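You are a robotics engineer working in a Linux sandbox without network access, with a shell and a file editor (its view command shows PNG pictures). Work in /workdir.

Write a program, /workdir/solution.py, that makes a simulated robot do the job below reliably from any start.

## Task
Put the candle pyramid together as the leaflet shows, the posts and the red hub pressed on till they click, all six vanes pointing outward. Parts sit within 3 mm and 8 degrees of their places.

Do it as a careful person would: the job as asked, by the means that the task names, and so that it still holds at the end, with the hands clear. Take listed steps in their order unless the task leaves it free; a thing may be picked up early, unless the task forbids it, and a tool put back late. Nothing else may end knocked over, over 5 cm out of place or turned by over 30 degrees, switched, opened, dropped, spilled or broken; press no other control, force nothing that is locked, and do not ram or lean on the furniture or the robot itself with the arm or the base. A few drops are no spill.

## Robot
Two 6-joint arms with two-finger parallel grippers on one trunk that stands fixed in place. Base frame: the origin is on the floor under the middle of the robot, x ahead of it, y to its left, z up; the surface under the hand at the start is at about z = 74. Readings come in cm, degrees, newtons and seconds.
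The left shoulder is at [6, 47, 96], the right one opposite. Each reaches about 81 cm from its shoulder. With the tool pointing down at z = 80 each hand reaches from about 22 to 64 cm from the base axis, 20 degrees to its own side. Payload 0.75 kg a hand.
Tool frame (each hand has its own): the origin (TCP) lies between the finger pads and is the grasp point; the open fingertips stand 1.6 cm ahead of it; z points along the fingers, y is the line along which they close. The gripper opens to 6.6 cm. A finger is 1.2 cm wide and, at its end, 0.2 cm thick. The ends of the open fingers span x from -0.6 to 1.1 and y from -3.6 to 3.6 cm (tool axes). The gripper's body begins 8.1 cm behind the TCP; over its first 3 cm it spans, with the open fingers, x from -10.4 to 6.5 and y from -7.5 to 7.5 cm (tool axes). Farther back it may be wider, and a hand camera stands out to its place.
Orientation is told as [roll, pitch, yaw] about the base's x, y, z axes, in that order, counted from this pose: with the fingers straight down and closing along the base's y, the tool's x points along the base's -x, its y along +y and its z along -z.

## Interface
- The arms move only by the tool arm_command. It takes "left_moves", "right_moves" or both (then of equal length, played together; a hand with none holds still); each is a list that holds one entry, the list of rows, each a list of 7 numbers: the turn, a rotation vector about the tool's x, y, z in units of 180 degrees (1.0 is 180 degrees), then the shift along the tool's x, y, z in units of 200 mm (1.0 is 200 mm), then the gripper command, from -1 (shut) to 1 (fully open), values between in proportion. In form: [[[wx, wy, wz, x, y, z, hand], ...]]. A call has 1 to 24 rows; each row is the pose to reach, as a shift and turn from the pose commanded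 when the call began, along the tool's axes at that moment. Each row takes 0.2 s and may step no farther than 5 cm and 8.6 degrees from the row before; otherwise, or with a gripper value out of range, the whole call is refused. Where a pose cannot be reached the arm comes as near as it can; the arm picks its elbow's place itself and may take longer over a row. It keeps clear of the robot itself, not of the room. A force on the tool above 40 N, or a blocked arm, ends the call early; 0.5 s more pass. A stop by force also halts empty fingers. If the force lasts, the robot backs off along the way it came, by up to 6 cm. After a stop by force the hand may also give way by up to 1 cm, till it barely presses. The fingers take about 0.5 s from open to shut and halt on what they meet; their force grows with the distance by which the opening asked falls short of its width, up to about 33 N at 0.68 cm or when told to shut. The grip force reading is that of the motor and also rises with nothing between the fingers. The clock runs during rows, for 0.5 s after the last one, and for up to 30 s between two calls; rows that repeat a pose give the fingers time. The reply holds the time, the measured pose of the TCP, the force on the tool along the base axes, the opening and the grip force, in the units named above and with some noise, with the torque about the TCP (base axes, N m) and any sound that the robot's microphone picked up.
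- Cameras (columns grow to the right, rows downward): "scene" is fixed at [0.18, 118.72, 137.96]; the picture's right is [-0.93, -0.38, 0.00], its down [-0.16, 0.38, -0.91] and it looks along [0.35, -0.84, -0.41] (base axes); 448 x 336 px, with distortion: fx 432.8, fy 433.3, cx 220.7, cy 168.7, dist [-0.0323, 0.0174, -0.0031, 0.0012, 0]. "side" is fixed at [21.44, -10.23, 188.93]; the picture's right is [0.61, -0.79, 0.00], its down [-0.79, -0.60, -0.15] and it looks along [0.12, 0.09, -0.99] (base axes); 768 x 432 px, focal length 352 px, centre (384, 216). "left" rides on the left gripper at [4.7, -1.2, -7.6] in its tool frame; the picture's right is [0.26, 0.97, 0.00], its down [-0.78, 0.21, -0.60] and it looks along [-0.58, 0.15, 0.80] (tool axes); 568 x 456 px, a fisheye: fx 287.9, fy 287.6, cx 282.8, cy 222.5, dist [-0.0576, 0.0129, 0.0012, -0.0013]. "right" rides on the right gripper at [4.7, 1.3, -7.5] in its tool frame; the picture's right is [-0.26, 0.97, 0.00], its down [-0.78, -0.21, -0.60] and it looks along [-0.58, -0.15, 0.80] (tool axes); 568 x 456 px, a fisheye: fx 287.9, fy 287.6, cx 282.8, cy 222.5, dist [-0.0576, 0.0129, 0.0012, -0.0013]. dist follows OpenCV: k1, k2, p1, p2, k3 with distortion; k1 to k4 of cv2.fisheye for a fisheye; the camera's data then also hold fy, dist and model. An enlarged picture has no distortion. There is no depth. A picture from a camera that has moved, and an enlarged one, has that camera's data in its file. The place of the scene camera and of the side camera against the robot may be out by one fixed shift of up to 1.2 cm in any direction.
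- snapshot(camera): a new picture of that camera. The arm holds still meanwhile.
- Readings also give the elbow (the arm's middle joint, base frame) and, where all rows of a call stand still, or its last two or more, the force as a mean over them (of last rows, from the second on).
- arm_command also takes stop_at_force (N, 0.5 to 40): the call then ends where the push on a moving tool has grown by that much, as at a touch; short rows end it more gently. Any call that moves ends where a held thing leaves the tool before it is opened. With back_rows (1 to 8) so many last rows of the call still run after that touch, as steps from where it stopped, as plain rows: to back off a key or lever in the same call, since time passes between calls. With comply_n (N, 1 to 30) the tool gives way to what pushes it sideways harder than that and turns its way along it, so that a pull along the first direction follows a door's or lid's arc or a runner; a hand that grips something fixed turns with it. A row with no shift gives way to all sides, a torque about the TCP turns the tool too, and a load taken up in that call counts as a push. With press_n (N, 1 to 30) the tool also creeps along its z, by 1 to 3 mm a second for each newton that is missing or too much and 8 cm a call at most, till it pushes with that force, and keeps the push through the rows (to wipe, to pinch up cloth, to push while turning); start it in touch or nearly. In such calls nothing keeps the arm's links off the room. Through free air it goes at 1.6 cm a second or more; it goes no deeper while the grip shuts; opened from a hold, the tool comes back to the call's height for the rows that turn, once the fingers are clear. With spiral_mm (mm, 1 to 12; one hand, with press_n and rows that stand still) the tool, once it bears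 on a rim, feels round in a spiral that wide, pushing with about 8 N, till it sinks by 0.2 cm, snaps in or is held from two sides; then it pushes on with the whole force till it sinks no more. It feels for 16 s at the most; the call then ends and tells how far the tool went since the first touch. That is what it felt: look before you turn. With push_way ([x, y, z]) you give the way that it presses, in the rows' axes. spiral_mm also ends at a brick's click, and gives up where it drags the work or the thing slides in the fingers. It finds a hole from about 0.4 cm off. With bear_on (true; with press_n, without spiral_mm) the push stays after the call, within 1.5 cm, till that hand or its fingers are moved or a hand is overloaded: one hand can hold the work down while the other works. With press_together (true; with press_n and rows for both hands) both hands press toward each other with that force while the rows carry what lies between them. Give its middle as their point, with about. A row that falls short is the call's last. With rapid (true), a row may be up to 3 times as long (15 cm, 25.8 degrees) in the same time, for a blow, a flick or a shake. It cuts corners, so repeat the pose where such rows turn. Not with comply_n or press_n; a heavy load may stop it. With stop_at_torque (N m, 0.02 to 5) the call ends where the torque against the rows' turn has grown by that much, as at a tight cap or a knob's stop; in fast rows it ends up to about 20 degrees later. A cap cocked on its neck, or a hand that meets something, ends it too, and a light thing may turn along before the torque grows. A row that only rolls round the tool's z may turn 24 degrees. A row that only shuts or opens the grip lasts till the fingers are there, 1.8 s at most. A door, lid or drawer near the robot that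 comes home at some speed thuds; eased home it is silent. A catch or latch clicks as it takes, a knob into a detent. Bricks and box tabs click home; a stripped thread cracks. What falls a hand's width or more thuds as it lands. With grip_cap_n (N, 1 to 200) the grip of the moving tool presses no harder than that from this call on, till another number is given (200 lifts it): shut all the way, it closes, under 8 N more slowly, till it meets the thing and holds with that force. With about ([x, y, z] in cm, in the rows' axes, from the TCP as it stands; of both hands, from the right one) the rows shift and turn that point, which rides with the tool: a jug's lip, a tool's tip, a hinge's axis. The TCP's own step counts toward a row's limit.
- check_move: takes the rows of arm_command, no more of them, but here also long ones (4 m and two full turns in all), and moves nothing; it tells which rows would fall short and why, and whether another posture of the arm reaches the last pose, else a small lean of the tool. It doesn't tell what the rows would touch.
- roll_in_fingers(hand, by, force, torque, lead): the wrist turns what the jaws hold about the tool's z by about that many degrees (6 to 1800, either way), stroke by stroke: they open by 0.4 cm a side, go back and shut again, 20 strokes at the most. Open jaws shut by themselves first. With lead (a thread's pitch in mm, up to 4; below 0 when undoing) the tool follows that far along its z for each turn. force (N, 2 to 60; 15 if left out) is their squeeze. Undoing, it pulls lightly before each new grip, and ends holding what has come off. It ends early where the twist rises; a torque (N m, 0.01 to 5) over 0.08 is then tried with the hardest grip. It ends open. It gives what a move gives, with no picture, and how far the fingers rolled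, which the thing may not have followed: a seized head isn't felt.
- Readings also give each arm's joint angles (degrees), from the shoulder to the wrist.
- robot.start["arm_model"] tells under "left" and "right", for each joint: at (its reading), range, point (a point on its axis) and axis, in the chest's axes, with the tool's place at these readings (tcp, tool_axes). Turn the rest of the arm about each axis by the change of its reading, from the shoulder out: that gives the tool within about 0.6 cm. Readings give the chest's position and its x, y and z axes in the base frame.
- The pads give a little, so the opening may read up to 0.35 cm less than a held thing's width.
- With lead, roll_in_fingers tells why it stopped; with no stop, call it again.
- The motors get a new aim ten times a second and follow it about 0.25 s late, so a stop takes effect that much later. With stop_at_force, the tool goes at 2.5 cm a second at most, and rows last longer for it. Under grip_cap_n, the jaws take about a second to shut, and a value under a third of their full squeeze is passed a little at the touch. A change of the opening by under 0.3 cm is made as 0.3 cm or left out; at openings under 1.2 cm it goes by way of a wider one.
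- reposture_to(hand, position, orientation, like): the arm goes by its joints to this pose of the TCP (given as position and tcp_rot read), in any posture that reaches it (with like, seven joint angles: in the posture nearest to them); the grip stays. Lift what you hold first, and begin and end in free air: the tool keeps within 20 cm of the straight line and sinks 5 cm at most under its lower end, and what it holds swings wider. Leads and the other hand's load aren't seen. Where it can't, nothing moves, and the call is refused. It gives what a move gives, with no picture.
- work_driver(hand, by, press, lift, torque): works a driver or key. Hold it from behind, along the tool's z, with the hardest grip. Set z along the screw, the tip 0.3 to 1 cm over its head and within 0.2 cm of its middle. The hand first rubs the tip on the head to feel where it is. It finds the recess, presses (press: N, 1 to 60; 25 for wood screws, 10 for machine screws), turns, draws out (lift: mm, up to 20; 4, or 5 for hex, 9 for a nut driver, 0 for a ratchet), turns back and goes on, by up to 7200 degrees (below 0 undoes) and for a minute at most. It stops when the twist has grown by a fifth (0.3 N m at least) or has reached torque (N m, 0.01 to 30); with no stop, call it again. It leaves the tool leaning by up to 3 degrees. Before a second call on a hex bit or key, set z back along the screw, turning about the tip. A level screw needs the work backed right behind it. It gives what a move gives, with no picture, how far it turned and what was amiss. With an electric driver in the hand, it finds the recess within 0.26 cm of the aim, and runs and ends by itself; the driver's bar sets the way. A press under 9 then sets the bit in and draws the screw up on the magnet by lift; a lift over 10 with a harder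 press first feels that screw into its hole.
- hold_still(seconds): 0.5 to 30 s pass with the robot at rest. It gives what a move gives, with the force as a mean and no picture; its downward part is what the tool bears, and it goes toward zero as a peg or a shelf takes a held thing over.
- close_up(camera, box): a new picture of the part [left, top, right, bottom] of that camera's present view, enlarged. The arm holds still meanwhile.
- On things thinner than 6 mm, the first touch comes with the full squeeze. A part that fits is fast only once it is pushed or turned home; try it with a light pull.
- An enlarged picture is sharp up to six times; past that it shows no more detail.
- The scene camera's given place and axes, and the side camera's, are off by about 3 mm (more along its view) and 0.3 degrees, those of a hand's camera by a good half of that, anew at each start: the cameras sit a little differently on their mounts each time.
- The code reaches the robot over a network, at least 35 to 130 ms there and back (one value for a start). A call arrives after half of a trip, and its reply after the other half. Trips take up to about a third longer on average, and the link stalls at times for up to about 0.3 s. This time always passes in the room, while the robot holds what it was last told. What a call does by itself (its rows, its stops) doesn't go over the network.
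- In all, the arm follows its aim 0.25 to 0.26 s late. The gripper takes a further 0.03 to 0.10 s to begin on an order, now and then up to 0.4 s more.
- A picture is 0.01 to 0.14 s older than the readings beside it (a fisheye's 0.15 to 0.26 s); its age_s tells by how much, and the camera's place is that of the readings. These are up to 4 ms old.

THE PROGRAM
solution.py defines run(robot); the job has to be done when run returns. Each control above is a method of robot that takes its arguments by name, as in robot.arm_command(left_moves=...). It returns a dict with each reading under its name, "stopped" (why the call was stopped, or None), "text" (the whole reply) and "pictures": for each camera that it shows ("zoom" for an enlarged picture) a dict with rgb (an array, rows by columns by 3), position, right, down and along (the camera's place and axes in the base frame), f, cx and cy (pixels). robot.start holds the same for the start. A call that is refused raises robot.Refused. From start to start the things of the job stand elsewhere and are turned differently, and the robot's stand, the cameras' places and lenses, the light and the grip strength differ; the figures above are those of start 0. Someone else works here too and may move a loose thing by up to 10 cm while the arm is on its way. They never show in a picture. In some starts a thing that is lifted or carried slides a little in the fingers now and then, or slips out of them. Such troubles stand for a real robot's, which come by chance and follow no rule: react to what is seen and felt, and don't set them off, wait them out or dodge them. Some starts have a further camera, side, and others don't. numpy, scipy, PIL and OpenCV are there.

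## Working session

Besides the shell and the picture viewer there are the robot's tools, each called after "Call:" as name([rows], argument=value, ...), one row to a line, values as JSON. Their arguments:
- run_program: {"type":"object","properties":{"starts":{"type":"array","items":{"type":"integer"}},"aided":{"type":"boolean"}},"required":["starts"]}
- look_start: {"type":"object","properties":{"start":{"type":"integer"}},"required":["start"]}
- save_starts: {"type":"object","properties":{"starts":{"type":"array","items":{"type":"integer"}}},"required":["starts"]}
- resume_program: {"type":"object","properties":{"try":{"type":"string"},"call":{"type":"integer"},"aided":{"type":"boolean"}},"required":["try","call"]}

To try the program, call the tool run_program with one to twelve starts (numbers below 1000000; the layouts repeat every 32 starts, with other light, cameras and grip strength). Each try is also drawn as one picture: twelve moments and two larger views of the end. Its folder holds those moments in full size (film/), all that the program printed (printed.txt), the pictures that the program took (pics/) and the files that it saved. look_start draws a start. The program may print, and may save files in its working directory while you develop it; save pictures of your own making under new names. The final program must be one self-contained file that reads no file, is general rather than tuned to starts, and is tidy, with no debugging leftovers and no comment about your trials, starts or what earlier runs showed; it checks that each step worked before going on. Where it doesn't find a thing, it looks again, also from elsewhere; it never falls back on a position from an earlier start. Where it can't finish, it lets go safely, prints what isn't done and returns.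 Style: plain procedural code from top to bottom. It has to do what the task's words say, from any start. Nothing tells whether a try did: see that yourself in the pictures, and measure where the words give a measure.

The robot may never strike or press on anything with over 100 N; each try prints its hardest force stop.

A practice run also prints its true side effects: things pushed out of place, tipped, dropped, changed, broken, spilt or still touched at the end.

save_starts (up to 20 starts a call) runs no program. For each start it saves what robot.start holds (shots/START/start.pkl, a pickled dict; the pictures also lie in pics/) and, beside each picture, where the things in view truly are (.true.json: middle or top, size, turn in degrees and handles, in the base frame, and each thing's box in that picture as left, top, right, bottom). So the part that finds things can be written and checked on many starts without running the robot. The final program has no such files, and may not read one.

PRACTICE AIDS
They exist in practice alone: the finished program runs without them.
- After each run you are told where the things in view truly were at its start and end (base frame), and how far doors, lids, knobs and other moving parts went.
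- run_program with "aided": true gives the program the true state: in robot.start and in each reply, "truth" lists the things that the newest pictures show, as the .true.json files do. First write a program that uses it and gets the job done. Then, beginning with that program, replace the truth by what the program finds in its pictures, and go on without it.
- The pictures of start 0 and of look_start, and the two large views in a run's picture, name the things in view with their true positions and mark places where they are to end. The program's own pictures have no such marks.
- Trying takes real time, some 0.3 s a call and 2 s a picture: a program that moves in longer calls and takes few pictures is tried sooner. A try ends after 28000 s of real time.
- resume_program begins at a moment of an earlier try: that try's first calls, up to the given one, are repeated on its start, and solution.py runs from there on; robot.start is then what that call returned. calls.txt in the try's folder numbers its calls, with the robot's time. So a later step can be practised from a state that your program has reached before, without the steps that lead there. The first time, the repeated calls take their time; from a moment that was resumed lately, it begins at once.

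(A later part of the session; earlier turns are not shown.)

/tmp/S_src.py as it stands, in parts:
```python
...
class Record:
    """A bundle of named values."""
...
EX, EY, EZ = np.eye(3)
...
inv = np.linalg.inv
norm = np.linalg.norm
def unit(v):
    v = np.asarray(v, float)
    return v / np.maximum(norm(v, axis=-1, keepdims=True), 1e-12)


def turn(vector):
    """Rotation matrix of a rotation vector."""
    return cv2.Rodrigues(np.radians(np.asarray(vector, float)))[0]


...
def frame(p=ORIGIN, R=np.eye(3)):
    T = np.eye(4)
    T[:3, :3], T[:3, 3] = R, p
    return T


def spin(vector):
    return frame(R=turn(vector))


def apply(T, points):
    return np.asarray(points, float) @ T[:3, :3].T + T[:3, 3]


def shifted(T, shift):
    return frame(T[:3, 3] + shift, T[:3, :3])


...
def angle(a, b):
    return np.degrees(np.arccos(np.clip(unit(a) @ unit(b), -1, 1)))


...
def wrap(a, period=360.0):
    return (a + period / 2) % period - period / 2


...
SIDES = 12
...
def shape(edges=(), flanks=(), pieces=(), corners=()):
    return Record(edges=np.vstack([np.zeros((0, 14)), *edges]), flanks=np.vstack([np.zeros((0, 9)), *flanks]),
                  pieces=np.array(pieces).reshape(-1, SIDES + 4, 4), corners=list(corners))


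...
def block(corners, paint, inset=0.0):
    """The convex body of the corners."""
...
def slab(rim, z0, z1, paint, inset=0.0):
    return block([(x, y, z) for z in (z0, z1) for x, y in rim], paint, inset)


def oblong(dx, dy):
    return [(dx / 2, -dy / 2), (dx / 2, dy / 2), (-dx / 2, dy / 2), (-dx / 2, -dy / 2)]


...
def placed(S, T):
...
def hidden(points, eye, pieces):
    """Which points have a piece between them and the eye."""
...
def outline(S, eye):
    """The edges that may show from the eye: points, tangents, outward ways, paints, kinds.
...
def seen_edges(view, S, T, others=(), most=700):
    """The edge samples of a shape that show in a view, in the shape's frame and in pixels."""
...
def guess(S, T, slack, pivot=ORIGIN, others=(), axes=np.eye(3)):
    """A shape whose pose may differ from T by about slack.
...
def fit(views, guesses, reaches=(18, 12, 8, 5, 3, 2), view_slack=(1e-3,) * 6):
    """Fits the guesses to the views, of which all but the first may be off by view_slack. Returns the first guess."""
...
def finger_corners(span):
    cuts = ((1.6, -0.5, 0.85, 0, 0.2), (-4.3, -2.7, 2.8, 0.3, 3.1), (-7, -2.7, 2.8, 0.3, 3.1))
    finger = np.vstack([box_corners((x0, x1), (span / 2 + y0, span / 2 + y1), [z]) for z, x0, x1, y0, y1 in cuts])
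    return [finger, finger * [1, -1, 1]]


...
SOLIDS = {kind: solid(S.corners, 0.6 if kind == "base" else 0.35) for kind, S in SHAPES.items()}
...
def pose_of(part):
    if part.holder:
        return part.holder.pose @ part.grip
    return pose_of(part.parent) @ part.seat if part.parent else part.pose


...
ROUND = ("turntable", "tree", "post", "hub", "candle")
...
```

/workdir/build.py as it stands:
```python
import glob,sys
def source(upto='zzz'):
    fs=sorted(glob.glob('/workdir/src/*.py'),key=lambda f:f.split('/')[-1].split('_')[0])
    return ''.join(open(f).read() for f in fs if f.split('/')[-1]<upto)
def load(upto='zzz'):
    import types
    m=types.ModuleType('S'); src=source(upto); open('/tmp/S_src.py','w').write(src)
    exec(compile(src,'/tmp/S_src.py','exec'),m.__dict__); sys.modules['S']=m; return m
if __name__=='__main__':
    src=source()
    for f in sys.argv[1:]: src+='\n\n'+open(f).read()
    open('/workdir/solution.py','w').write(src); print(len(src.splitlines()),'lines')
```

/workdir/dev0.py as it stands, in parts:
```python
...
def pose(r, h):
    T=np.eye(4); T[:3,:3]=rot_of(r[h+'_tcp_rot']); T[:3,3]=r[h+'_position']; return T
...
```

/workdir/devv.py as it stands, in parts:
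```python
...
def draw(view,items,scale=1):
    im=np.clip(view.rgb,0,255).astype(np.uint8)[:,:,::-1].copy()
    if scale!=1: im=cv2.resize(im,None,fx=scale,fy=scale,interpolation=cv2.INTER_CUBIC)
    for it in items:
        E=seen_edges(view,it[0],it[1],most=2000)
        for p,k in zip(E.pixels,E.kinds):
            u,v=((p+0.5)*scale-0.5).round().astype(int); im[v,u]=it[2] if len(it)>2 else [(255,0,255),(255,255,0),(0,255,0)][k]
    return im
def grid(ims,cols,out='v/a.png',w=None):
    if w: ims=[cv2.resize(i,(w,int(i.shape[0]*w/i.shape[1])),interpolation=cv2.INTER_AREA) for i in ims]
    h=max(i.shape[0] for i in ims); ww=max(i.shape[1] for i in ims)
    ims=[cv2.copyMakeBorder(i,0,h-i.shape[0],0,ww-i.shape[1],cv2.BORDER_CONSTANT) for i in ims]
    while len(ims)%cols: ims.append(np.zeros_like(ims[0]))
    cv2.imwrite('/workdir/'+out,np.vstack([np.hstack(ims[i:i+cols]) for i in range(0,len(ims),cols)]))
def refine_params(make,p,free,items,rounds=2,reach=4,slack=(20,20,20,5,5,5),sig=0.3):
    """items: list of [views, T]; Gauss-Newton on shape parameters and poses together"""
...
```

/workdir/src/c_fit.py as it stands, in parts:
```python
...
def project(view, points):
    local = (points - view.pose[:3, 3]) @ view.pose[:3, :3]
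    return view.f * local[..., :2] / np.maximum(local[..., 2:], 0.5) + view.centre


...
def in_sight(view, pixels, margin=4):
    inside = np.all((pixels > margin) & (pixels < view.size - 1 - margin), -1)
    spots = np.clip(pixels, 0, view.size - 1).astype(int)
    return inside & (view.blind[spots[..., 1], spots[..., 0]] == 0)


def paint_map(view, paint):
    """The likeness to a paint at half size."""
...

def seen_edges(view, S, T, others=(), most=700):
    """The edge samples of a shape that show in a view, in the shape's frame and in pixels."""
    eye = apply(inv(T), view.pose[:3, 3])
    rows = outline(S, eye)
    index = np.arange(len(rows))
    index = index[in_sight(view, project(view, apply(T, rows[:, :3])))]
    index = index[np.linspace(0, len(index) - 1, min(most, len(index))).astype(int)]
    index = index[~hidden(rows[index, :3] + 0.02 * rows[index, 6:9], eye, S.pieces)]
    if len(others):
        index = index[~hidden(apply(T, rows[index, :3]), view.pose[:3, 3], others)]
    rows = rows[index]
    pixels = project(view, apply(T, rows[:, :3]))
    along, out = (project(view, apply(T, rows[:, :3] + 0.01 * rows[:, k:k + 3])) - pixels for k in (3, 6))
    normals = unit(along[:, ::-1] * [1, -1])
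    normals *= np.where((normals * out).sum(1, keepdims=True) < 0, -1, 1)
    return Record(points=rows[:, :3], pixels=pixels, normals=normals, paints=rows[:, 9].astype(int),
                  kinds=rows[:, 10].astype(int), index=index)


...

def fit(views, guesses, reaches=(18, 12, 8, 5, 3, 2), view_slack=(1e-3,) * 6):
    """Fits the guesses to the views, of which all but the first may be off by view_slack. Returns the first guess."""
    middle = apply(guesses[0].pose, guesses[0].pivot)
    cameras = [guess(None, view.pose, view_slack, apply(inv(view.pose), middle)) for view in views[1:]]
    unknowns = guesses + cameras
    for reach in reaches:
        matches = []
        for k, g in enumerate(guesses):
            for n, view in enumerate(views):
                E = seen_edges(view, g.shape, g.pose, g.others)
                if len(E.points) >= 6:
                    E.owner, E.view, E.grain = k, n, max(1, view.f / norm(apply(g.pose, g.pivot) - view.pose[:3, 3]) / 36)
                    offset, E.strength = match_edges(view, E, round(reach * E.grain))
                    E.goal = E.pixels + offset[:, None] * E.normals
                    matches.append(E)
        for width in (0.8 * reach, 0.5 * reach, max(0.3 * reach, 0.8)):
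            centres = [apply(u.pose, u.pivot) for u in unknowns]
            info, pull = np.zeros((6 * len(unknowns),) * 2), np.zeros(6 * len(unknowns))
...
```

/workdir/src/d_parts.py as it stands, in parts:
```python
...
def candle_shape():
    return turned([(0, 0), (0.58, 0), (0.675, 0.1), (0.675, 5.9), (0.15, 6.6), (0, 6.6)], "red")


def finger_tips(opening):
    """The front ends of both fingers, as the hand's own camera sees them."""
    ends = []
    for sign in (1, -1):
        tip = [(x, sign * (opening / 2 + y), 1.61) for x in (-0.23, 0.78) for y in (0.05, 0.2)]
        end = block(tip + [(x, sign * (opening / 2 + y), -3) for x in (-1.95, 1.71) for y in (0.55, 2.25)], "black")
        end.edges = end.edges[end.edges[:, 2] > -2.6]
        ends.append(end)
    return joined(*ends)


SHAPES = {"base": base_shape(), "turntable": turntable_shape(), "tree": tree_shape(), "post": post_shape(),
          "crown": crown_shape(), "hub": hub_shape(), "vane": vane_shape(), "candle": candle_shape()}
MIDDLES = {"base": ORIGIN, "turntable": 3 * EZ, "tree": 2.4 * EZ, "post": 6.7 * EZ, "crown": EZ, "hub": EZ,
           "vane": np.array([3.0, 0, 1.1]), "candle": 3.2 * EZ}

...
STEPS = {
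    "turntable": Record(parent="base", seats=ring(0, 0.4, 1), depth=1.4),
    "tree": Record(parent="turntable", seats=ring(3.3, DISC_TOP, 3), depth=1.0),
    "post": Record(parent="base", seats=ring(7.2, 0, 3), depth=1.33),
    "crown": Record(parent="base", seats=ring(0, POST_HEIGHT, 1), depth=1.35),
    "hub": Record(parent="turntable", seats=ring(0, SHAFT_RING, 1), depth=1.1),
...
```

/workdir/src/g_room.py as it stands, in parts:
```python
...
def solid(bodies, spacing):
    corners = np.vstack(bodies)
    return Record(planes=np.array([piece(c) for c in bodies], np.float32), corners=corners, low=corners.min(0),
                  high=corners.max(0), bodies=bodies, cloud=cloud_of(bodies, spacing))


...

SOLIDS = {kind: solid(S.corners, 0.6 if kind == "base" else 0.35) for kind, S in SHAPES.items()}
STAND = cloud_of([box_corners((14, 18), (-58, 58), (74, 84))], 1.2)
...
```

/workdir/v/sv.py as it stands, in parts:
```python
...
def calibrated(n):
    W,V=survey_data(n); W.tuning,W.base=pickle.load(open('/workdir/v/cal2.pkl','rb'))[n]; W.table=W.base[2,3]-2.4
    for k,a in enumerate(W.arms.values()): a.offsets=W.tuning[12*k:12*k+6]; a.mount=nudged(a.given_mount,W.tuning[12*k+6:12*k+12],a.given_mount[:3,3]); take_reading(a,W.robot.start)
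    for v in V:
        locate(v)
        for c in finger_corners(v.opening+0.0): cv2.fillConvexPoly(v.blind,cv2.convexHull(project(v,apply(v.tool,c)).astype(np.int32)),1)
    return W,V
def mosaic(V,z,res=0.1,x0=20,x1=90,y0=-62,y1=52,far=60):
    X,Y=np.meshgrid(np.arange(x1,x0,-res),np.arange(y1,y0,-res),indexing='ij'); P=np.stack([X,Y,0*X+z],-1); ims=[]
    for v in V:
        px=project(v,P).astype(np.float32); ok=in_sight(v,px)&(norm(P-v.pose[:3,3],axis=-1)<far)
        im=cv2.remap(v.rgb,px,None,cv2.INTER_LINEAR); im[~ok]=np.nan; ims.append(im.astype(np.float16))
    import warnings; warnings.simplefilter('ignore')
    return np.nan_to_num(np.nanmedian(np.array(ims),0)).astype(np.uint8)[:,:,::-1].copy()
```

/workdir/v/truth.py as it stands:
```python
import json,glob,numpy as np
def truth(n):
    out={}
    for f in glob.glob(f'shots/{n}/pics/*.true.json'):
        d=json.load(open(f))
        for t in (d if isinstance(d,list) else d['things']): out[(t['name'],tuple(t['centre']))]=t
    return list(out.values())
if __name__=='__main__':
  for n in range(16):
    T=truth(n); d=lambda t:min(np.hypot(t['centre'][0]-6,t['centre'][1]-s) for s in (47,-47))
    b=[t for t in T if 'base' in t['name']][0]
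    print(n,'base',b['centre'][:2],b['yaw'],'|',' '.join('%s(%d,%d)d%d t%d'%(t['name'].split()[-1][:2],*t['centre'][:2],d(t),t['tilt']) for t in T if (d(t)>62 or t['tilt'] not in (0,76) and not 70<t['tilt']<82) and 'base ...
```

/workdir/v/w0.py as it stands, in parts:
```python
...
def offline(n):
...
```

View /workdir/v/a.png

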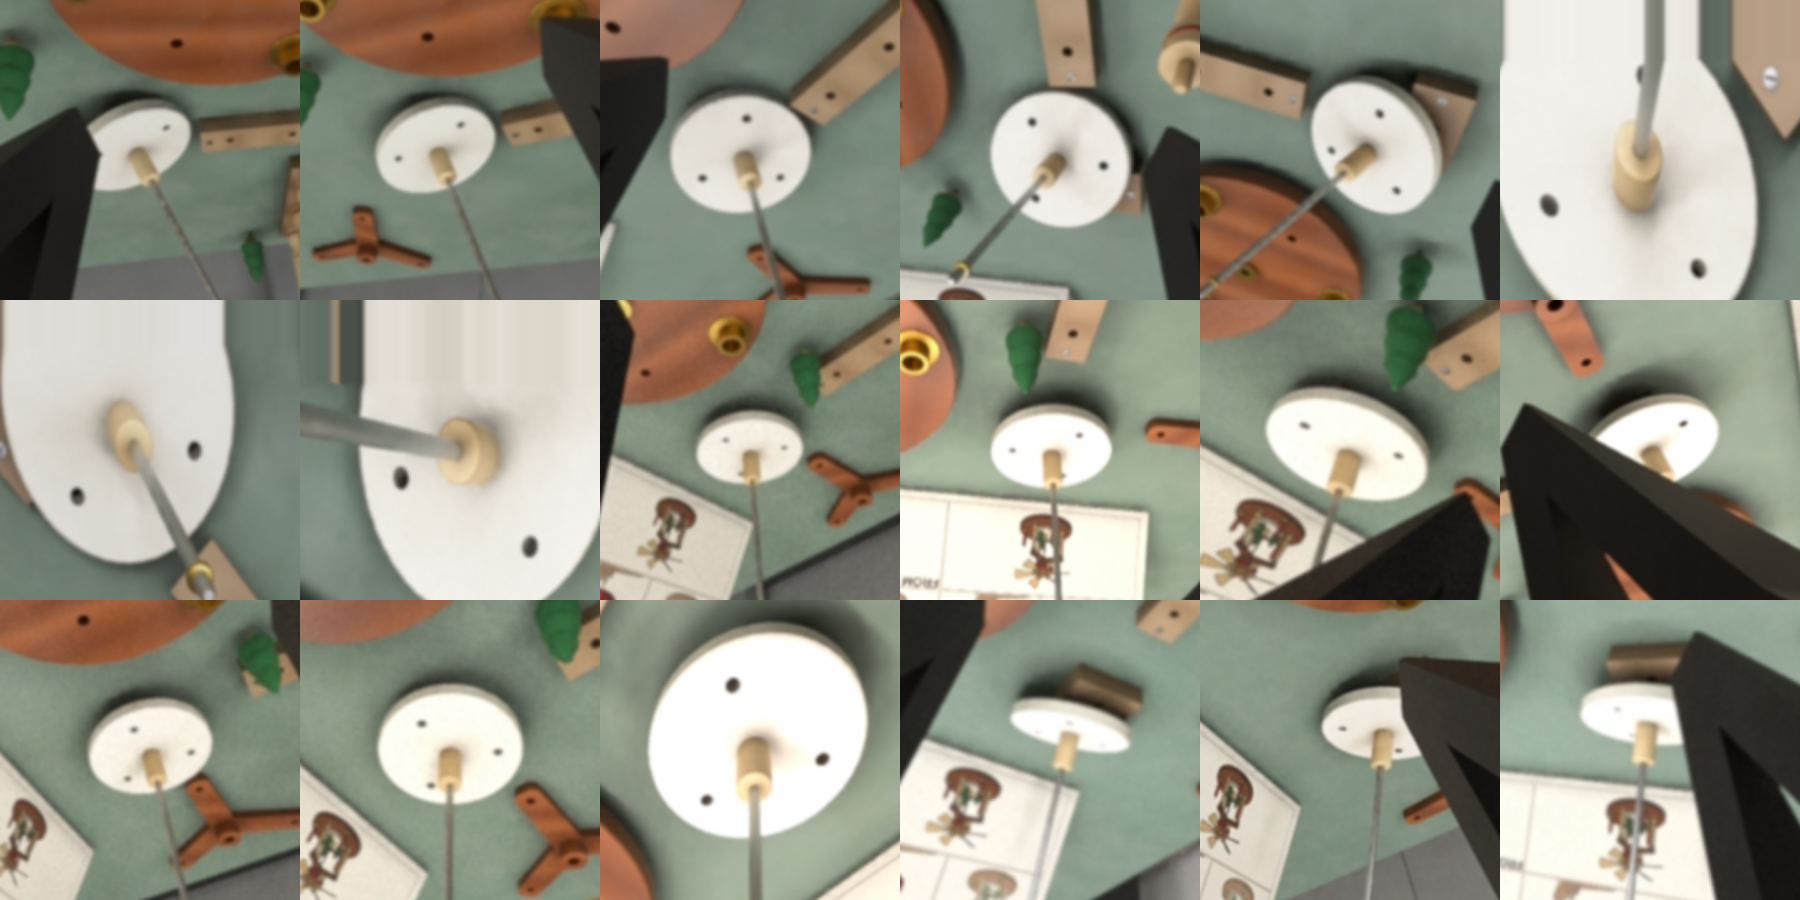

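```bash
cd /workdir; cat > /tmp/a.py <<'E'
from sv import *
D=pickle.load(open('/tmp/D.pkl','rb'))
for k,v in D.items():
    for wb in (1,):
        t=np.vstack([np.c_[x[1][:,:2]-wb*(x[2][:2]-[-0.1,-0.12]),x[1][:,2]] for x in v]); rgb=np.c_[np.exp(t[:,0]),np.ones(len(t)),np.exp(t[:,1])]; rgb=rgb/rgb.max(1,keepdims=True)*(t[:,2:]+4)-4
        h=cv2.cvtColor(np.float32([rgb]),cv2.COLOR_RGB2HSV)[0]; h[:,0]=wrap(h[:,0]-60)+60
        print('%-22s'%(k,),np.percentile(h[:,0],[3,15,50,85,97]).round(),np.percentile(h[:,1],[3,15,50,85,97]),np.percentile(h[:,2],[3,15,50,85,97]).round())
W,V=calibrated(1); ims=[]
for v in (V[1],V[5],V[17],V[23]):
    h=cv2.cvtColor(v.rgb,cv2.COLOR_RGB2HSV); hue=wrap(h[...,0]-60)+60
    c=cv2.applyColorMap(np.clip((hue-10)*255/45,0,255).astype(np.uint8),cv2.COLORMAP_JET); c[(hue>70)|(h[...,1]<0.12)]=0; ims+=[draw(v,[]),c]
grid(ims,4,w=450)
E
./py /tmp/a.py
```

```text
('brown', 'base')      [18. 19. 21. 28. 37.] [0.33 0.4  0.51 0.61 0.66] [ 62.  85. 150. 176. 196.]
('brass', 'base')      [32. 36. 40. 53. 58.] [0.17 0.39 0.65 0.77 0.93] [ 79. 116. 189. 250. 255.]
('wood', 'turntable')  [34. 35. 36. 38. 40.] [0.28 0.31 0.36 0.42 0.44] [149. 167. 197. 235. 252.]
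('brass', 'turntable') [36. 38. 41. 44. 52.] [0.2  0.29 0.41 0.52 0.61] [ 98. 118. 150. 195. 230.]
('white', 'turntable') [  7.  34.  41.  53. 183.] [0.02 0.03 0.07 0.14 0.16] [121. 167. 242. 255. 255.]
('steel', 'turntable') [28. 37. 47. 70. 85.] [0.06 0.1  0.13 0.18 0.33] [ 91.  99. 121. 163. 192.]
('green', 'tree')      [ 40. 121. 127. 130. 131.] [0.34 0.4  0.46 0.49 0.51] [ 51.  63.  83. 101. 123.]
('wood', 'tree')       [ 37.  50. 101. 124. 128.] [0.25 0.32 0.39 0.45 0.48] [41. 51. 69. 83. 92.]
('red', 'candle')      [ 3.  4.  6. 13. 29.] [0.38 0.66 0.76 0.78 0.8 ] [ 72.  97. 135. 166. 188.]
('brown', 'crown')     [18. 19. 20. 23. 26.] [0.36 0.41 0.51 0.63 0.69] [ 49.  79. 146. 178. 195.]
('wood', 'vane')       [34. 36. 38. 44. 54.] [0.2  0.27 0.34 0.4  0.45] [103. 163. 222. 251. 255.]
('wood', 'post')       [26. 32. 36. 38. 39.] [0.32 0.38 0.43 0.48 0.55] [ 87. 116. 157. 199. 238.]
('red', 'post')        [19. 27. 34. 37. 38.] [0.32 0.39 0.44 0.51 0.58] [ 89. 115. 158. 190. 228.]
('mat', '')            [ 98. 106. 111. 115. 118.] [0.1  0.11 0.12 0.13 0.14] [ 95. 123. 145. 164. 178.]
('brass', 'hub')       [13. 30. 38. 40. 43.] [0.49 0.61 0.7  0.77 0.95] [ 88. 102. 139. 181. 216.]
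('red', 'hub')         [ 3.  3.  4.  7. 12.] [0.41 0.49 0.64 0.7  0.73] [ 67.  96. 190. 215. 232.]
```

View /workdir/v/a.png

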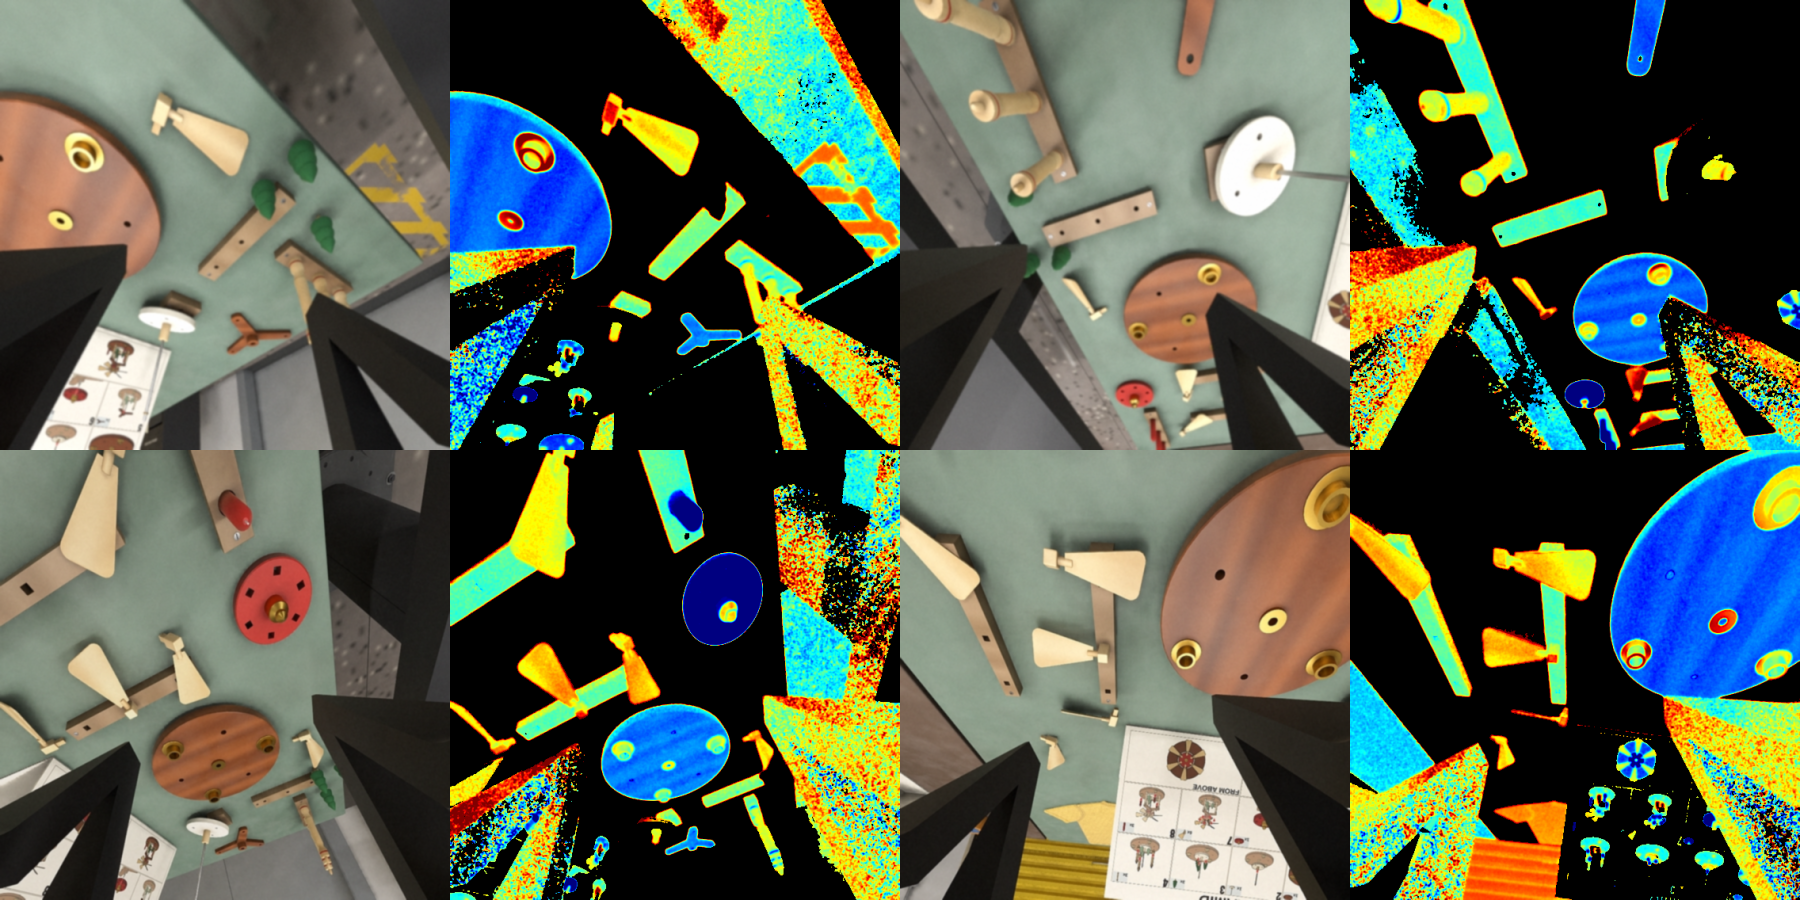

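```bash
cd /workdir; cp -r src /tmp/src_bak1; cat > src/a2_paint.py <<'E'


# ------------------------------------------------------------------ paints
# Ranges of hue, saturation and brightness.

PAINT_RANGES = {
    "wood": ((33, 60), (0.17, 0.62), (45, 999)),
    "rack": ((25, 35), (0.2, 0.58), (45, 999)),
    "brown": ((13, 28), (0.27, 0.85), (20, 999)),
    "red": ((-20, 13), (0.3, 9), (20, 999)),
    "green": ((85, 150), (0.28, 9), (15, 999)),
    "white": ((-99, 80), (-9, 0.19), (90, 999)),
    "brass": ((25, 64), (0.33, 9), (35, 999)),
    "steel": ((-999, 999), (-9, 0.22), (25, 999)),
    "hole": ((-999, 999), (-9, 9), (-99, 60)),
    "mat": ((75, 150), (0.05, 0.22), (80, 220)),
}
PAINTS = list(PAINT_RANGES)
PAINT_TABLE = np.array(list(PAINT_RANGES.values()), np.float32)
MAT_COLOUR = np.array([0.902, 1.0, 0.884])


def tones(rgb):
    """Hue, saturation and brightness; a touch of warmth gives white and grey a steady hue."""
    tone = cv2.cvtColor(rgb + np.float32([4, 2, 0]), cv2.COLOR_RGB2HSV)
    tone[..., 0] = wrap(tone[..., 0] - 90) + 90
    return tone


def likeness(tone, ranges):
    """How well the tones fit the ranges, from 0 to 1."""
    inside = np.minimum(tone - ranges[..., 0], ranges[..., 1] - tone) / np.float32([5, 0.08, 30]) + 0.5
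    return np.clip(np.minimum(np.minimum(inside[..., 0], inside[..., 1]), inside[..., 2]), 0, 1)
E
python3 - <<'E'
s=open('src/d_parts.py').read()
a=s.index('def finger_tips'); b=s.index('SHAPES = {')
s=s[:a]+'''def leaflet_shape():
    """The leaning board with its stand; the origin is the middle of its lower edge."""
    stand = block([(x, y, z) for y in (-12, 12) for x, z in ((2, 0), (LEAF[0], LEAF[1] - 2), (28, 0))], "white")
    board = block([(x + dx, y, z) for y in (-21, 21) for x, z in ((0, 0.3), LEAF) for dx in (0, 0.3)], "white")
    return shape([board.edges], [], np.concatenate([board.pieces, stand.pieces]), board.corners + stand.corners)


LEAF = (17.0, 24.6)
'''+s[b:]
s=s.replace('''"candle": candle_shape()}''','''"candle": candle_shape(),
          "leaflet": leaflet_shape(), "wide rack": slab(oblong(16.4, 3), 0, 1.7, "rack"),
          "long rack": slab(oblong(18.9, 2.2), 0, 1.8, "rack")}''')
s=s.replace('''"candle": 3.2 * EZ}''','''"candle": 3.2 * EZ, "leaflet": 2 * EX + 3 * EZ, "wide rack": EZ, "long rack": EZ}''')
open('src/d_parts.py','w').write(s)
s=open('src/g_room.py').read()
s=s.replace('''SOLIDS = {kind: solid(S.corners, 0.6 if kind == "base" else 0.35) for kind, S in SHAPES.items()}''','''SOLIDS = {kind: solid(S.corners, {"base": 0.6, "leaflet": 1.3}.get(kind, 0.35 if kind in STEPS else 0.5))
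          for kind, S in SHAPES.items()}''')
open('src/g_room.py','w').write(s)
E
cat > /tmp/a.py <<'E'
from sv import *
def mk(w,top,lean,z0): return block([(x+dx,y,z) for y in (-w/2,w/2) for x,z in ((0,z0),(top*np.tan(np.radians(lean*10)),top)) for dx in (0,0.3)],'white')
items=[];ims=[]
for n,x,y,yaw in ((7,67.5,-6.6,3.7),(3,70,-0.6+0,-0.5)):
    W,V=calibrated(n); T=frame([x,y,W.table],turn(yaw*EZ)) if n==7 else frame([70,0.5,W.table],turn(yaw*EZ))
    g=fit(V,[guess(mk(42,24.6,3.5,0.3),T,(0.1,0.1,3,2,2,0.02))],(25,18,12,8,5)); print(g.score,g.count,g.pose[:3,3]); items.append([V,g.pose,(0.1,0.1,3,1,1,0.02)])
p=dict(w=42,top=24.6,lean=3.5,z0=0.3)
for r in (14,10,6,4): p=refine_params(mk,p,list(p),items,rounds=2,reach=r,sig=1)
for V,T,_ in items:
    vs=sorted(V,key=lambda v:-len(seen_edges(v,mk(**p),T).points))[:4]; ims+=[draw(v,[(mk(**p),T)]) for v in vs]
grid(ims,4,w=450)
E
./py /tmp/a.py
```

```text
0.6795246948434093 4782 [69.4  -6.85 74.09]
0.560897333994008 6094 [71.86  0.58 74.03]Traceback (most recent call last):
  File "/tmp/a.py", line 8, in <module>
    for r in (14,10,6,4): p=refine_params(mk,p,list(p),items,rounds=2,reach=r,sig=1)
                            ~~~~~~~~~~~~~^^^^^^^^^^^^^^^^^^^^^^^^^^^^^^^^^^^^^^^^^^^
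  File "/workdir/devv.py", line 33, in refine_params
    E=seen_edges(view,M,T,most=3000); off,st=match_edges(view,E,reach); eye=apply(inv(T),view.pose[:3,3])
                                             ~~~~~~~~~~~^^^^^^^^^^^^^^
  File "/tmp/S_src.py", line 397, in match_edges
    colour = sum(cv2.remap(view.rgb, (spots + k * along).astype(np.float32), None, cv2.INTER_LINEAR,
             ~~~^^^^^^^^^^^^^^^^^^^^^^^^^^^^^^^^^^^^^^^^^^^^^^^^^^^^^^^^^^^^^^^^^^^^^^^^^^^^^^^^^^^^
                           borderMode=cv2.BORDER_REPLICATE) for k in (-1.5, 0, 1.5)) / 3
                           ^^^^^^^^^^^^^^^^^^^^^^^^^^^^^^^^^^^^^^^^^^^^^^^^^^^^^^^^^
  File "/tmp/S_src.py", line 397, in <genexpr>
    colour = sum(cv2.remap(view.rgb, (spots + k * along).astype(np.float32), None, cv2.INTER_LINEAR,
                 ~~~~~~~~~^^^^^^^^^^^^^^^^^^^^^^^^^^^^^^^^^^^^^^^^^^^^^^^^^^^^^^^^^^^^^^^^^^^^^^^^^^
                           borderMode=cv2.BORDER_REPLICATE) for k in (-1.5, 0, 1.5)) / 3
                           ^^^^^^^^^^^^^^^^^^^^^^^^^^^^^^^^
cv2.error: OpenCV(4.12.0) /io/opencv/modules/imgproc/src/imgwarp.cpp:1703: error: (-215:Assertion failed) !_map1.empty() in function 'remap'
```

View /workdir/v/a.png

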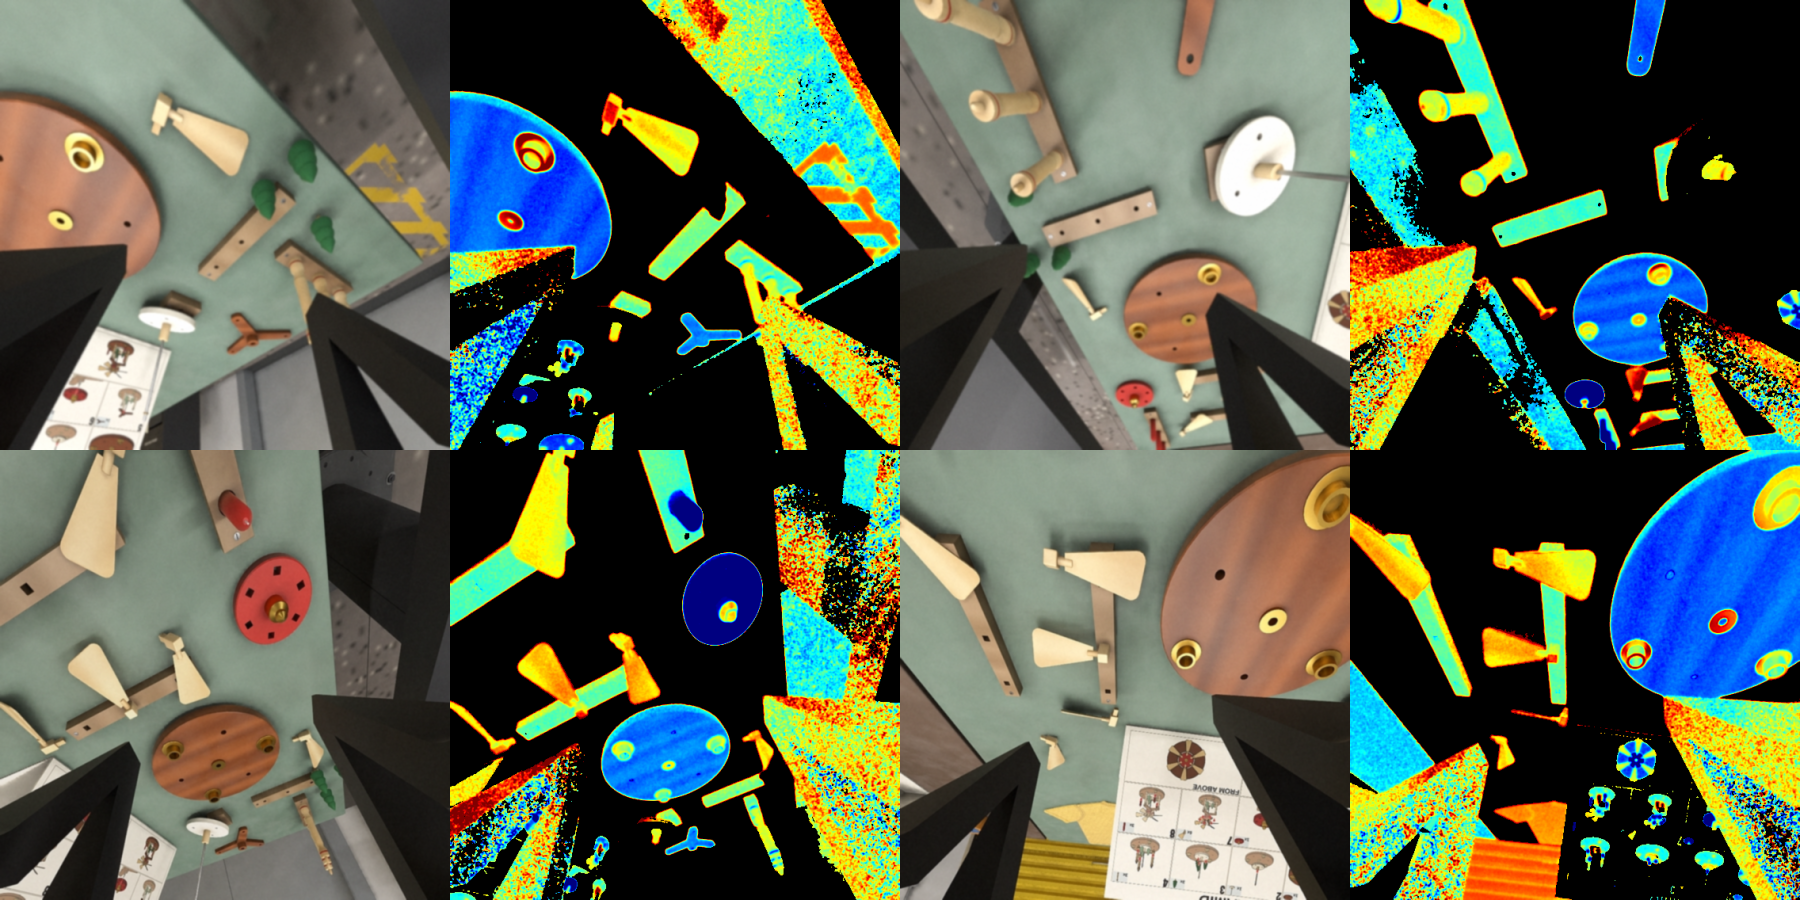

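```bash
cd /workdir; sed -i 's/E=seen_edges(view,M,T,most=3000); off,st=match_edges(view,E,reach); eye/E=seen_edges(view,M,T,most=3000)\n                if len(E.points)<6: continue\n                off,st=match_edges(view,E,reach); eye/' devv.py; ./py /tmp/a.py && echo ok
```

```text
0.6795246948434093 4782 [69.4  -6.85 74.09]
0.560897333994008 6094 [71.86  0.58 74.03]
score 0.85 min 0.81 w=42.140(0.000) top=25.272(0.142) lean=2.950(0.009) z0=0.259(0.018)
score 0.87 min 0.83 w=42.050(0.007) top=25.480(0.147) lean=2.947(0.007) z0=0.241(0.018)
score 0.87 min 0.83 w=42.006(0.013) top=25.579(0.191) lean=2.952(0.000) z0=0.250(0.018)
score 0.87 min 0.83 w=41.999(0.013) top=25.615(0.225) lean=2.957(0.010) z0=0.254(0.018)
ok
```

```bash
cd /workdir; sed -i 's/^LEAF = .*/LEAF = (14.6, 26.0)/' src/d_parts.py; cat > src/i2_find.py <<'E'


# ------------------------------------------------------ finding parts on the table

CELL, LAYER = 0.3, 0.45
FIELD_CORNER, FIELD_SIZE = np.array([12.0, -72.0]), (20, 280, 450)
FIELD_PAINTS = PAINTS[:7]


def leaning(*tilts):
    return [turn(tilt * EY) for tilt in tilts]


# How many there are, the main paint, the ways in which it may lie, its turns about the vertical,
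# and how far above the table it may rest.
LYING = {
    "leaflet": (1, "white", leaning(0), range(-30, 31, 3), [0]),
    "wide rack": (3, "rack", leaning(0), range(0, 180, 5), [0]),
    "long rack": (2, "rack", leaning(0), range(0, 180, 5), [0]),
    "turntable": (1, "white", leaning(0, 20, 107), range(0, 360, 15), [0.2, 2.4]),
    "tree": (3, "green", leaning(0, 80, 102), range(0, 360, 20), [0, 1.2, 2.4]),
    "post": (3, "wood", leaning(0, 10, 80, 90), range(0, 360, 8), [0.2, 2.4]),
    "crown": (1, "brown", leaning(0) + [turn(tilt * EY) @ turn(a * EZ) for tilt in (12, 165) for a in (0, 60)],
              range(0, 360, 10), [0, 2.4]),
    "hub": (1, "red", leaning(0, 20, 143, 180), range(0, 360, 30), [0, 2.4]),
    "vane": (6, "wood", [R @ turn(roll * EX) for R in leaning(-13, 0, 13) for roll in range(-180, 180, 26)],
             range(0, 360, 12), [0, 0.9, 2.4]),
    "candle": (3, "red", leaning(0, 75, 90, 105), range(0, 360, 15), [0.2, 2.4]),
}


def mask_fingers(view):
    for corners in finger_corners(view.opening):
        cv2.fillConvexPoly(view.blind, cv2.convexHull(project(view, apply(view.tool, corners)).astype(np.int32)), 1)


def paint_field(views, floor):
    """For each cell of the room over a floor, and each paint, how well the views agree that it has that paint."""
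    sums = np.zeros(FIELD_SIZE + (8,), np.float32)
    for view in views:
        seen = 1 - cv2.resize(view.blind, None, fx=0.5, fy=0.5, interpolation=cv2.INTER_AREA).astype(np.float32)
        maps = np.stack([paint_map(view, paint) * seen for paint in FIELD_PAINTS] + [seen], -1)
        to_pixels = np.array([[view.f, 0, view.centre[0] - 0.5], [0, view.f, view.centre[1] - 0.5], [0, 0, 2]]) @ view.pose[:3, :3].T
        cells = np.stack(np.meshgrid(*map(np.arange, FIELD_SIZE[1:]), indexing="ij"), -1) * CELL + FIELD_CORNER
        local = np.dstack([cells, np.full(FIELD_SIZE[1:], floor)]) - view.pose[:3, 3]
        weight = (np.clip((75 - norm(local, axis=2)) / 30, 0, 1) * (local @ view.pose[:3, 2] > 10)).astype(np.float32)
        for k, layer in enumerate(sums):
            H = to_pixels @ np.column_stack([CELL * EY, CELL * EX, np.r_[FIELD_CORNER, floor + k * LAYER] - view.pose[:3, 3]])
            layer += weight[..., None] * cv2.warpPerspective(maps, H, FIELD_SIZE[:0:-1], flags=cv2.INTER_LINEAR | cv2.WARP_INVERSE_MAP)
    return np.ascontiguousarray(np.moveaxis(sums[..., :7] / (sums[..., 7:] + 0.3), -1, 0))


def probes(kind, R, lift):
    """Points in and beside a part that rests in an attitude, with their paints and weights, and the part's pose."""
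    T = frame(-R @ MIDDLES[kind], R)
    T = shifted(T, (lift - apply(T, SOLIDS[kind].corners)[:, 2].min()) * EZ)
    S, eye = placed(SHAPES[kind], T), 500 * EZ
    inner = np.vstack([np.c_[S.edges[:, :3] - 0.17 * (S.edges[:, 6:9] + S.edges[:, 9:12]), S.edges[:, 12]], S.flanks[:, [0, 1, 2, 8]]])
    rows = outline(S, eye)
    outer = np.c_[rows[:, :3] + 0.6 * unit(rows[:, 6:9] * [1, 1, 0]), rows[:, 9]][rows[:, 10] == 0]
    outer = outer[~hidden(outer[:, :3] - 30 * EZ, eye, S.pieces)]
    groups = []
    for points, count, weight in ((inner, 40, 1), (outer, 24, -0.6)):
        points = points[(points[:, 2] < (FIELD_SIZE[0] - 1) * LAYER) & (points[:, 3] < len(FIELD_PAINTS))]
        chosen = np.random.default_rng(0).permutation(np.linspace(0, len(points) - 1, count).astype(int))
        groups.append(np.c_[points[chosen], np.full(count, weight / count)])
    return np.vstack(groups), T


def proposals(field, floor, kind):
    """Poses in which a part would fill cells of its paint and have none beside it, the best first."""
    _, paint, attitudes, yaws, lifts = LYING[kind]
    likely = cv2.dilate(field[PAINTS.index(paint)].max(0), np.ones((3, 3)))[::2, ::2] > 0.55
    seeds = np.argwhere(likely) * 2
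    strides, flat, found = np.array(field.strides) // field.itemsize, field.ravel(), []
    for R in attitudes:
        for lift in lifts:
            points, T = probes(kind, R, lift)
            for yaw in yaws[:1] if kind in ROUND and R[2, 2] > 0.999 else yaws:
                cells = (apply(spin(yaw * EZ), points[:, :3]) / [CELL, CELL, LAYER]).round().astype(int)
                offsets = np.c_[points[:, 3].astype(int), cells[:, [2, 0, 1]]] @ strides
                spots = seeds[flat.take(seeds @ strides[2:] + offsets[:8, None], mode="clip").mean(0) > 0.4]
                scores = points[:, 4] @ flat.take(spots @ strides[2:] + offsets[:, None], mode="clip")
                for k in np.argsort(-scores)[:12]:
                    found.append((scores[k], spots[k], yaw, T))
    found.sort(key=lambda entry: -entry[0])
    return [(score, frame([*(FIELD_CORNER + spot * CELL), floor], turn(yaw * EZ)) @ T) for score, spot, yaw, T in found[:6000]
            if score > 0.25]


def overlaps(kind, T, parts):
    """Whether a part in this pose would reach deep into one of the parts."""
    cloud = apply(T, SOLIDS[kind].cloud).astype(np.float32)
    for part in parts:
        planes, local = SOLIDS[part.kind].planes, apply(inv(pose_of(part)), cloud[::3])
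        if norm(local.mean(0)) < 35:
            depth = (planes[..., :3] @ local.T + planes[..., 3:]).max(1).min(0)
            if (depth < (0.4 if part.kind == kind else -0.2)).mean() > 0.35:
                return True
    return False


def find(world, views, field, floor, kind, count):
    """The poses of up to so many parts of a kind that are not among the known ones."""
    S, middle, known = SHAPES[kind], MIDDLES[kind], [part for part in world.parts if not part.lost]
    poses = np.array([T for _, T in proposals(field, floor, kind)]).reshape(-1, 4, 4)
    marks = np.array([middle, middle + 3 * EZ] + [middle + 3 * EX] * (kind not in ROUND))
    found = []
    for _ in range(2 * count + 6):
        if not len(poses):
            break
        places = marks @ poses[:, :3, :3].transpose(0, 2, 1) + poses[:, None, :3, 3]
        near, starts = norm(places[:, 0] - places[0, 0], axis=1) < 2, []
        for k in np.flatnonzero(near):
            if len(starts) < 5 and all(norm(places[k] - places[j], axis=1).max() > 1.6 for j in starts):
                starts.append(k)
        starts, spot, poses = poses[starts], places[0, 0], poses[~near]
        if overlaps(kind, starts[0], known):
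            continue
        seeing = [view for view in views if kind == "leaflet" or in_sight(view, project(view, spot))]
        seeing = sorted(seeing, key=lambda view: norm(view.pose[:3, 3] - spot))[:8]
        others = np.concatenate([np.zeros((0, SIDES + 4, 4))] + [SOLIDS[p.kind].planes @ inv(pose_of(p)) for p in known
                                                                if norm(pose_of(p)[:3, 3] - spot) < 16])

        def fitted(T):
            slack = (10, 10, 10, 0.7, 0.7, 0.7) if kind in STEPS else (0.1, 0.1, 5, 1, 1, 0.05)
            return fit(seeing, [guess(S, T, slack, middle, others)], (12, 8, 5, 3, 2), most=250)

        best = max(map(fitted, starts), key=lambda g: g.score)
        if kind == "vane":
            flipped = best.pose @ frame(2.36 * EZ) @ spin(180 * EX)
            best = max(best, fitted(flipped), key=lambda g: g.score)
        if best.score > 0.4 and not overlaps(kind, best.pose, known):
            found.append(best)
            known.append(new_part(kind, best.pose))
            if sum(g.score > 0.55 for g in found) == count:
                break
    return sorted(found, key=lambda g: -g.score)[:count]


def new_part(kind, pose):
    return Record(kind=kind, pose=pose, parent=None, holder=None, lost=False, spoiled={})
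E
python3 - <<'E'
s=open('src/c_fit.py').read()
s=s.replace("view_slack=(1e-3,) * 6):","view_slack=(1e-3,) * 6, most=700):").replace("E = seen_edges(view, g.shape, g.pose, g.others)","E = seen_edges(view, g.shape, g.pose, g.others, most)").replace("def seen_edges(view, S, T, others=(), most=700)","def seen_edges(view, S, T, others=(), most=700)")
open('src/c_fit.py','w').write(s)
s=open('src/n_survey.py').read()
s+='''

def balance_white(arm, views):
    """Takes the colour cast out of a camera's pictures, by the mat."""
    pixels = np.hstack([view.rgb[::6, ::6] for view in views])
    colour = np.median(pixels[likeness(tones(pixels), PAINT_TABLE[PAINTS.index("mat")]) > 0.5], 0)
    arm.gains = np.clip(np.nan_to_num(MAT_COLOUR * colour[1] / colour, nan=1), 0.9, 1.1).astype(np.float32)
    for view in views:
        view.rgb *= arm.gains
'''
open('src/n_survey.py','w').write(s)
s=open('v/sv.py').read()
s=s.replace("    return W,V\ndef mosaic","    for a in W.arms.values(): balance_white(a,[v for v in V if v.arm is a])\n    return W,V\ndef mosaic")
open('v/sv.py','w').write(s)
E
cat > v/t4.py <<'E'
from sv import *
import w0
def show(W,V,res=0.12):
    m=mosaic(V,75.6,res)
    for p in W.parts:
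        P=apply(pose_of(p),SHAPES[p.kind].edges[:,:3]); 
        for x,y,z in P:
            if 20<x<89.8 and -61.8<y<52: m[int((90-x)/res),int((52-y)/res)]=(255,0,255) if p.kind in STEPS else (255,255,0)
    return m
if __name__=='__main__':
  ims=[]
  for n in map(int,sys.argv[1:]):
    W,V=calibrated(n); W.parts=[new_part('base',W.base)]; t=time.time(); F=paint_field(V,W.table); print(n,'field %.1f'%(time.time()-t)); O=w0.offline(n); sh=W.base[:3,3]-O.parts[0].pose[:3,3]
    for kind in LYING:
        t=time.time(); gs=find(W,V,F,W.table,kind,LYING[kind][0]); W.parts+=[new_part(kind,g.pose) for g in gs]; txt=''
        for g in gs:
            o=[p for p in O.parts if p.kind==kind and kind!='hub']; txt+=' %.2f'%g.score
            if o:
                p=min(o,key=lambda p:norm(apply(p.pose,MIDDLES[kind])+sh-apply(g.pose,MIDDLES[kind]))); txt+='(%.1f,%d)'%(norm(apply(p.pose,MIDDLES[kind])+sh-apply(g.pose,MIDDLES[kind])),angle(p.pose[:3,2],g.pose[:3,2]))
        print('  ',kind,'MISSING'*(len(gs)<LYING[kind][0]),txt,'%.1fs'%(time.time()-t))
    ims.append(show(W,V))
  grid(ims,2)
E
./py v/t4.py 1 3
```

```text
1 field 4.2
   leaflet   0.93 0.4s
   wide rack   0.61 0.50 0.46 1.5s
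   long rack   0.59 0.55 2.2s
   turntable   0.63(3.6,38) 0.6s
   tree   0.67(0.4,0) 0.66(0.3,0) 0.66(0.3,0) 1.4s
   post MISSING  0.42(1.2,0) 0.40(1.2,0) 6.5s
   crown   0.81(0.4,0) 0.9s
   hub   0.73 0.7s
   vane   0.85(0.1,3) 0.84(0.1,3) 0.83(0.1,1) 0.77(0.4,1) 0.74(0.5,2) 0.52(31.0,36) 11.2s
   candle   0.67(1.5,0) 0.61(1.5,0) 0.61(1.5,0) 1.7s
3 field 3.2
   leaflet   0.90 0.4s
   wide rack   0.61 0.59 0.49 2.8s
   long rack   0.75 0.64 1.4s
   turntable   0.54(0.1,1) 3.2s
   tree   0.69(0.1,0) 0.66(0.0,0) 0.55(0.1,0) 1.8s
   post MISSING  4.8s
   crown   0.79(0.2,0) 0.7s
   hub   0.75 0.7s
   vane   0.80(0.1,2) 0.80(0.4,1) 0.79(0.7,1) 0.79(0.1,2) 0.73(0.4,1) 0.69(1.0,2) 6.6s
   candle   0.73(0.9,0) 0.70(1.3,0) 0.57(1.7,0) 0.6s
```

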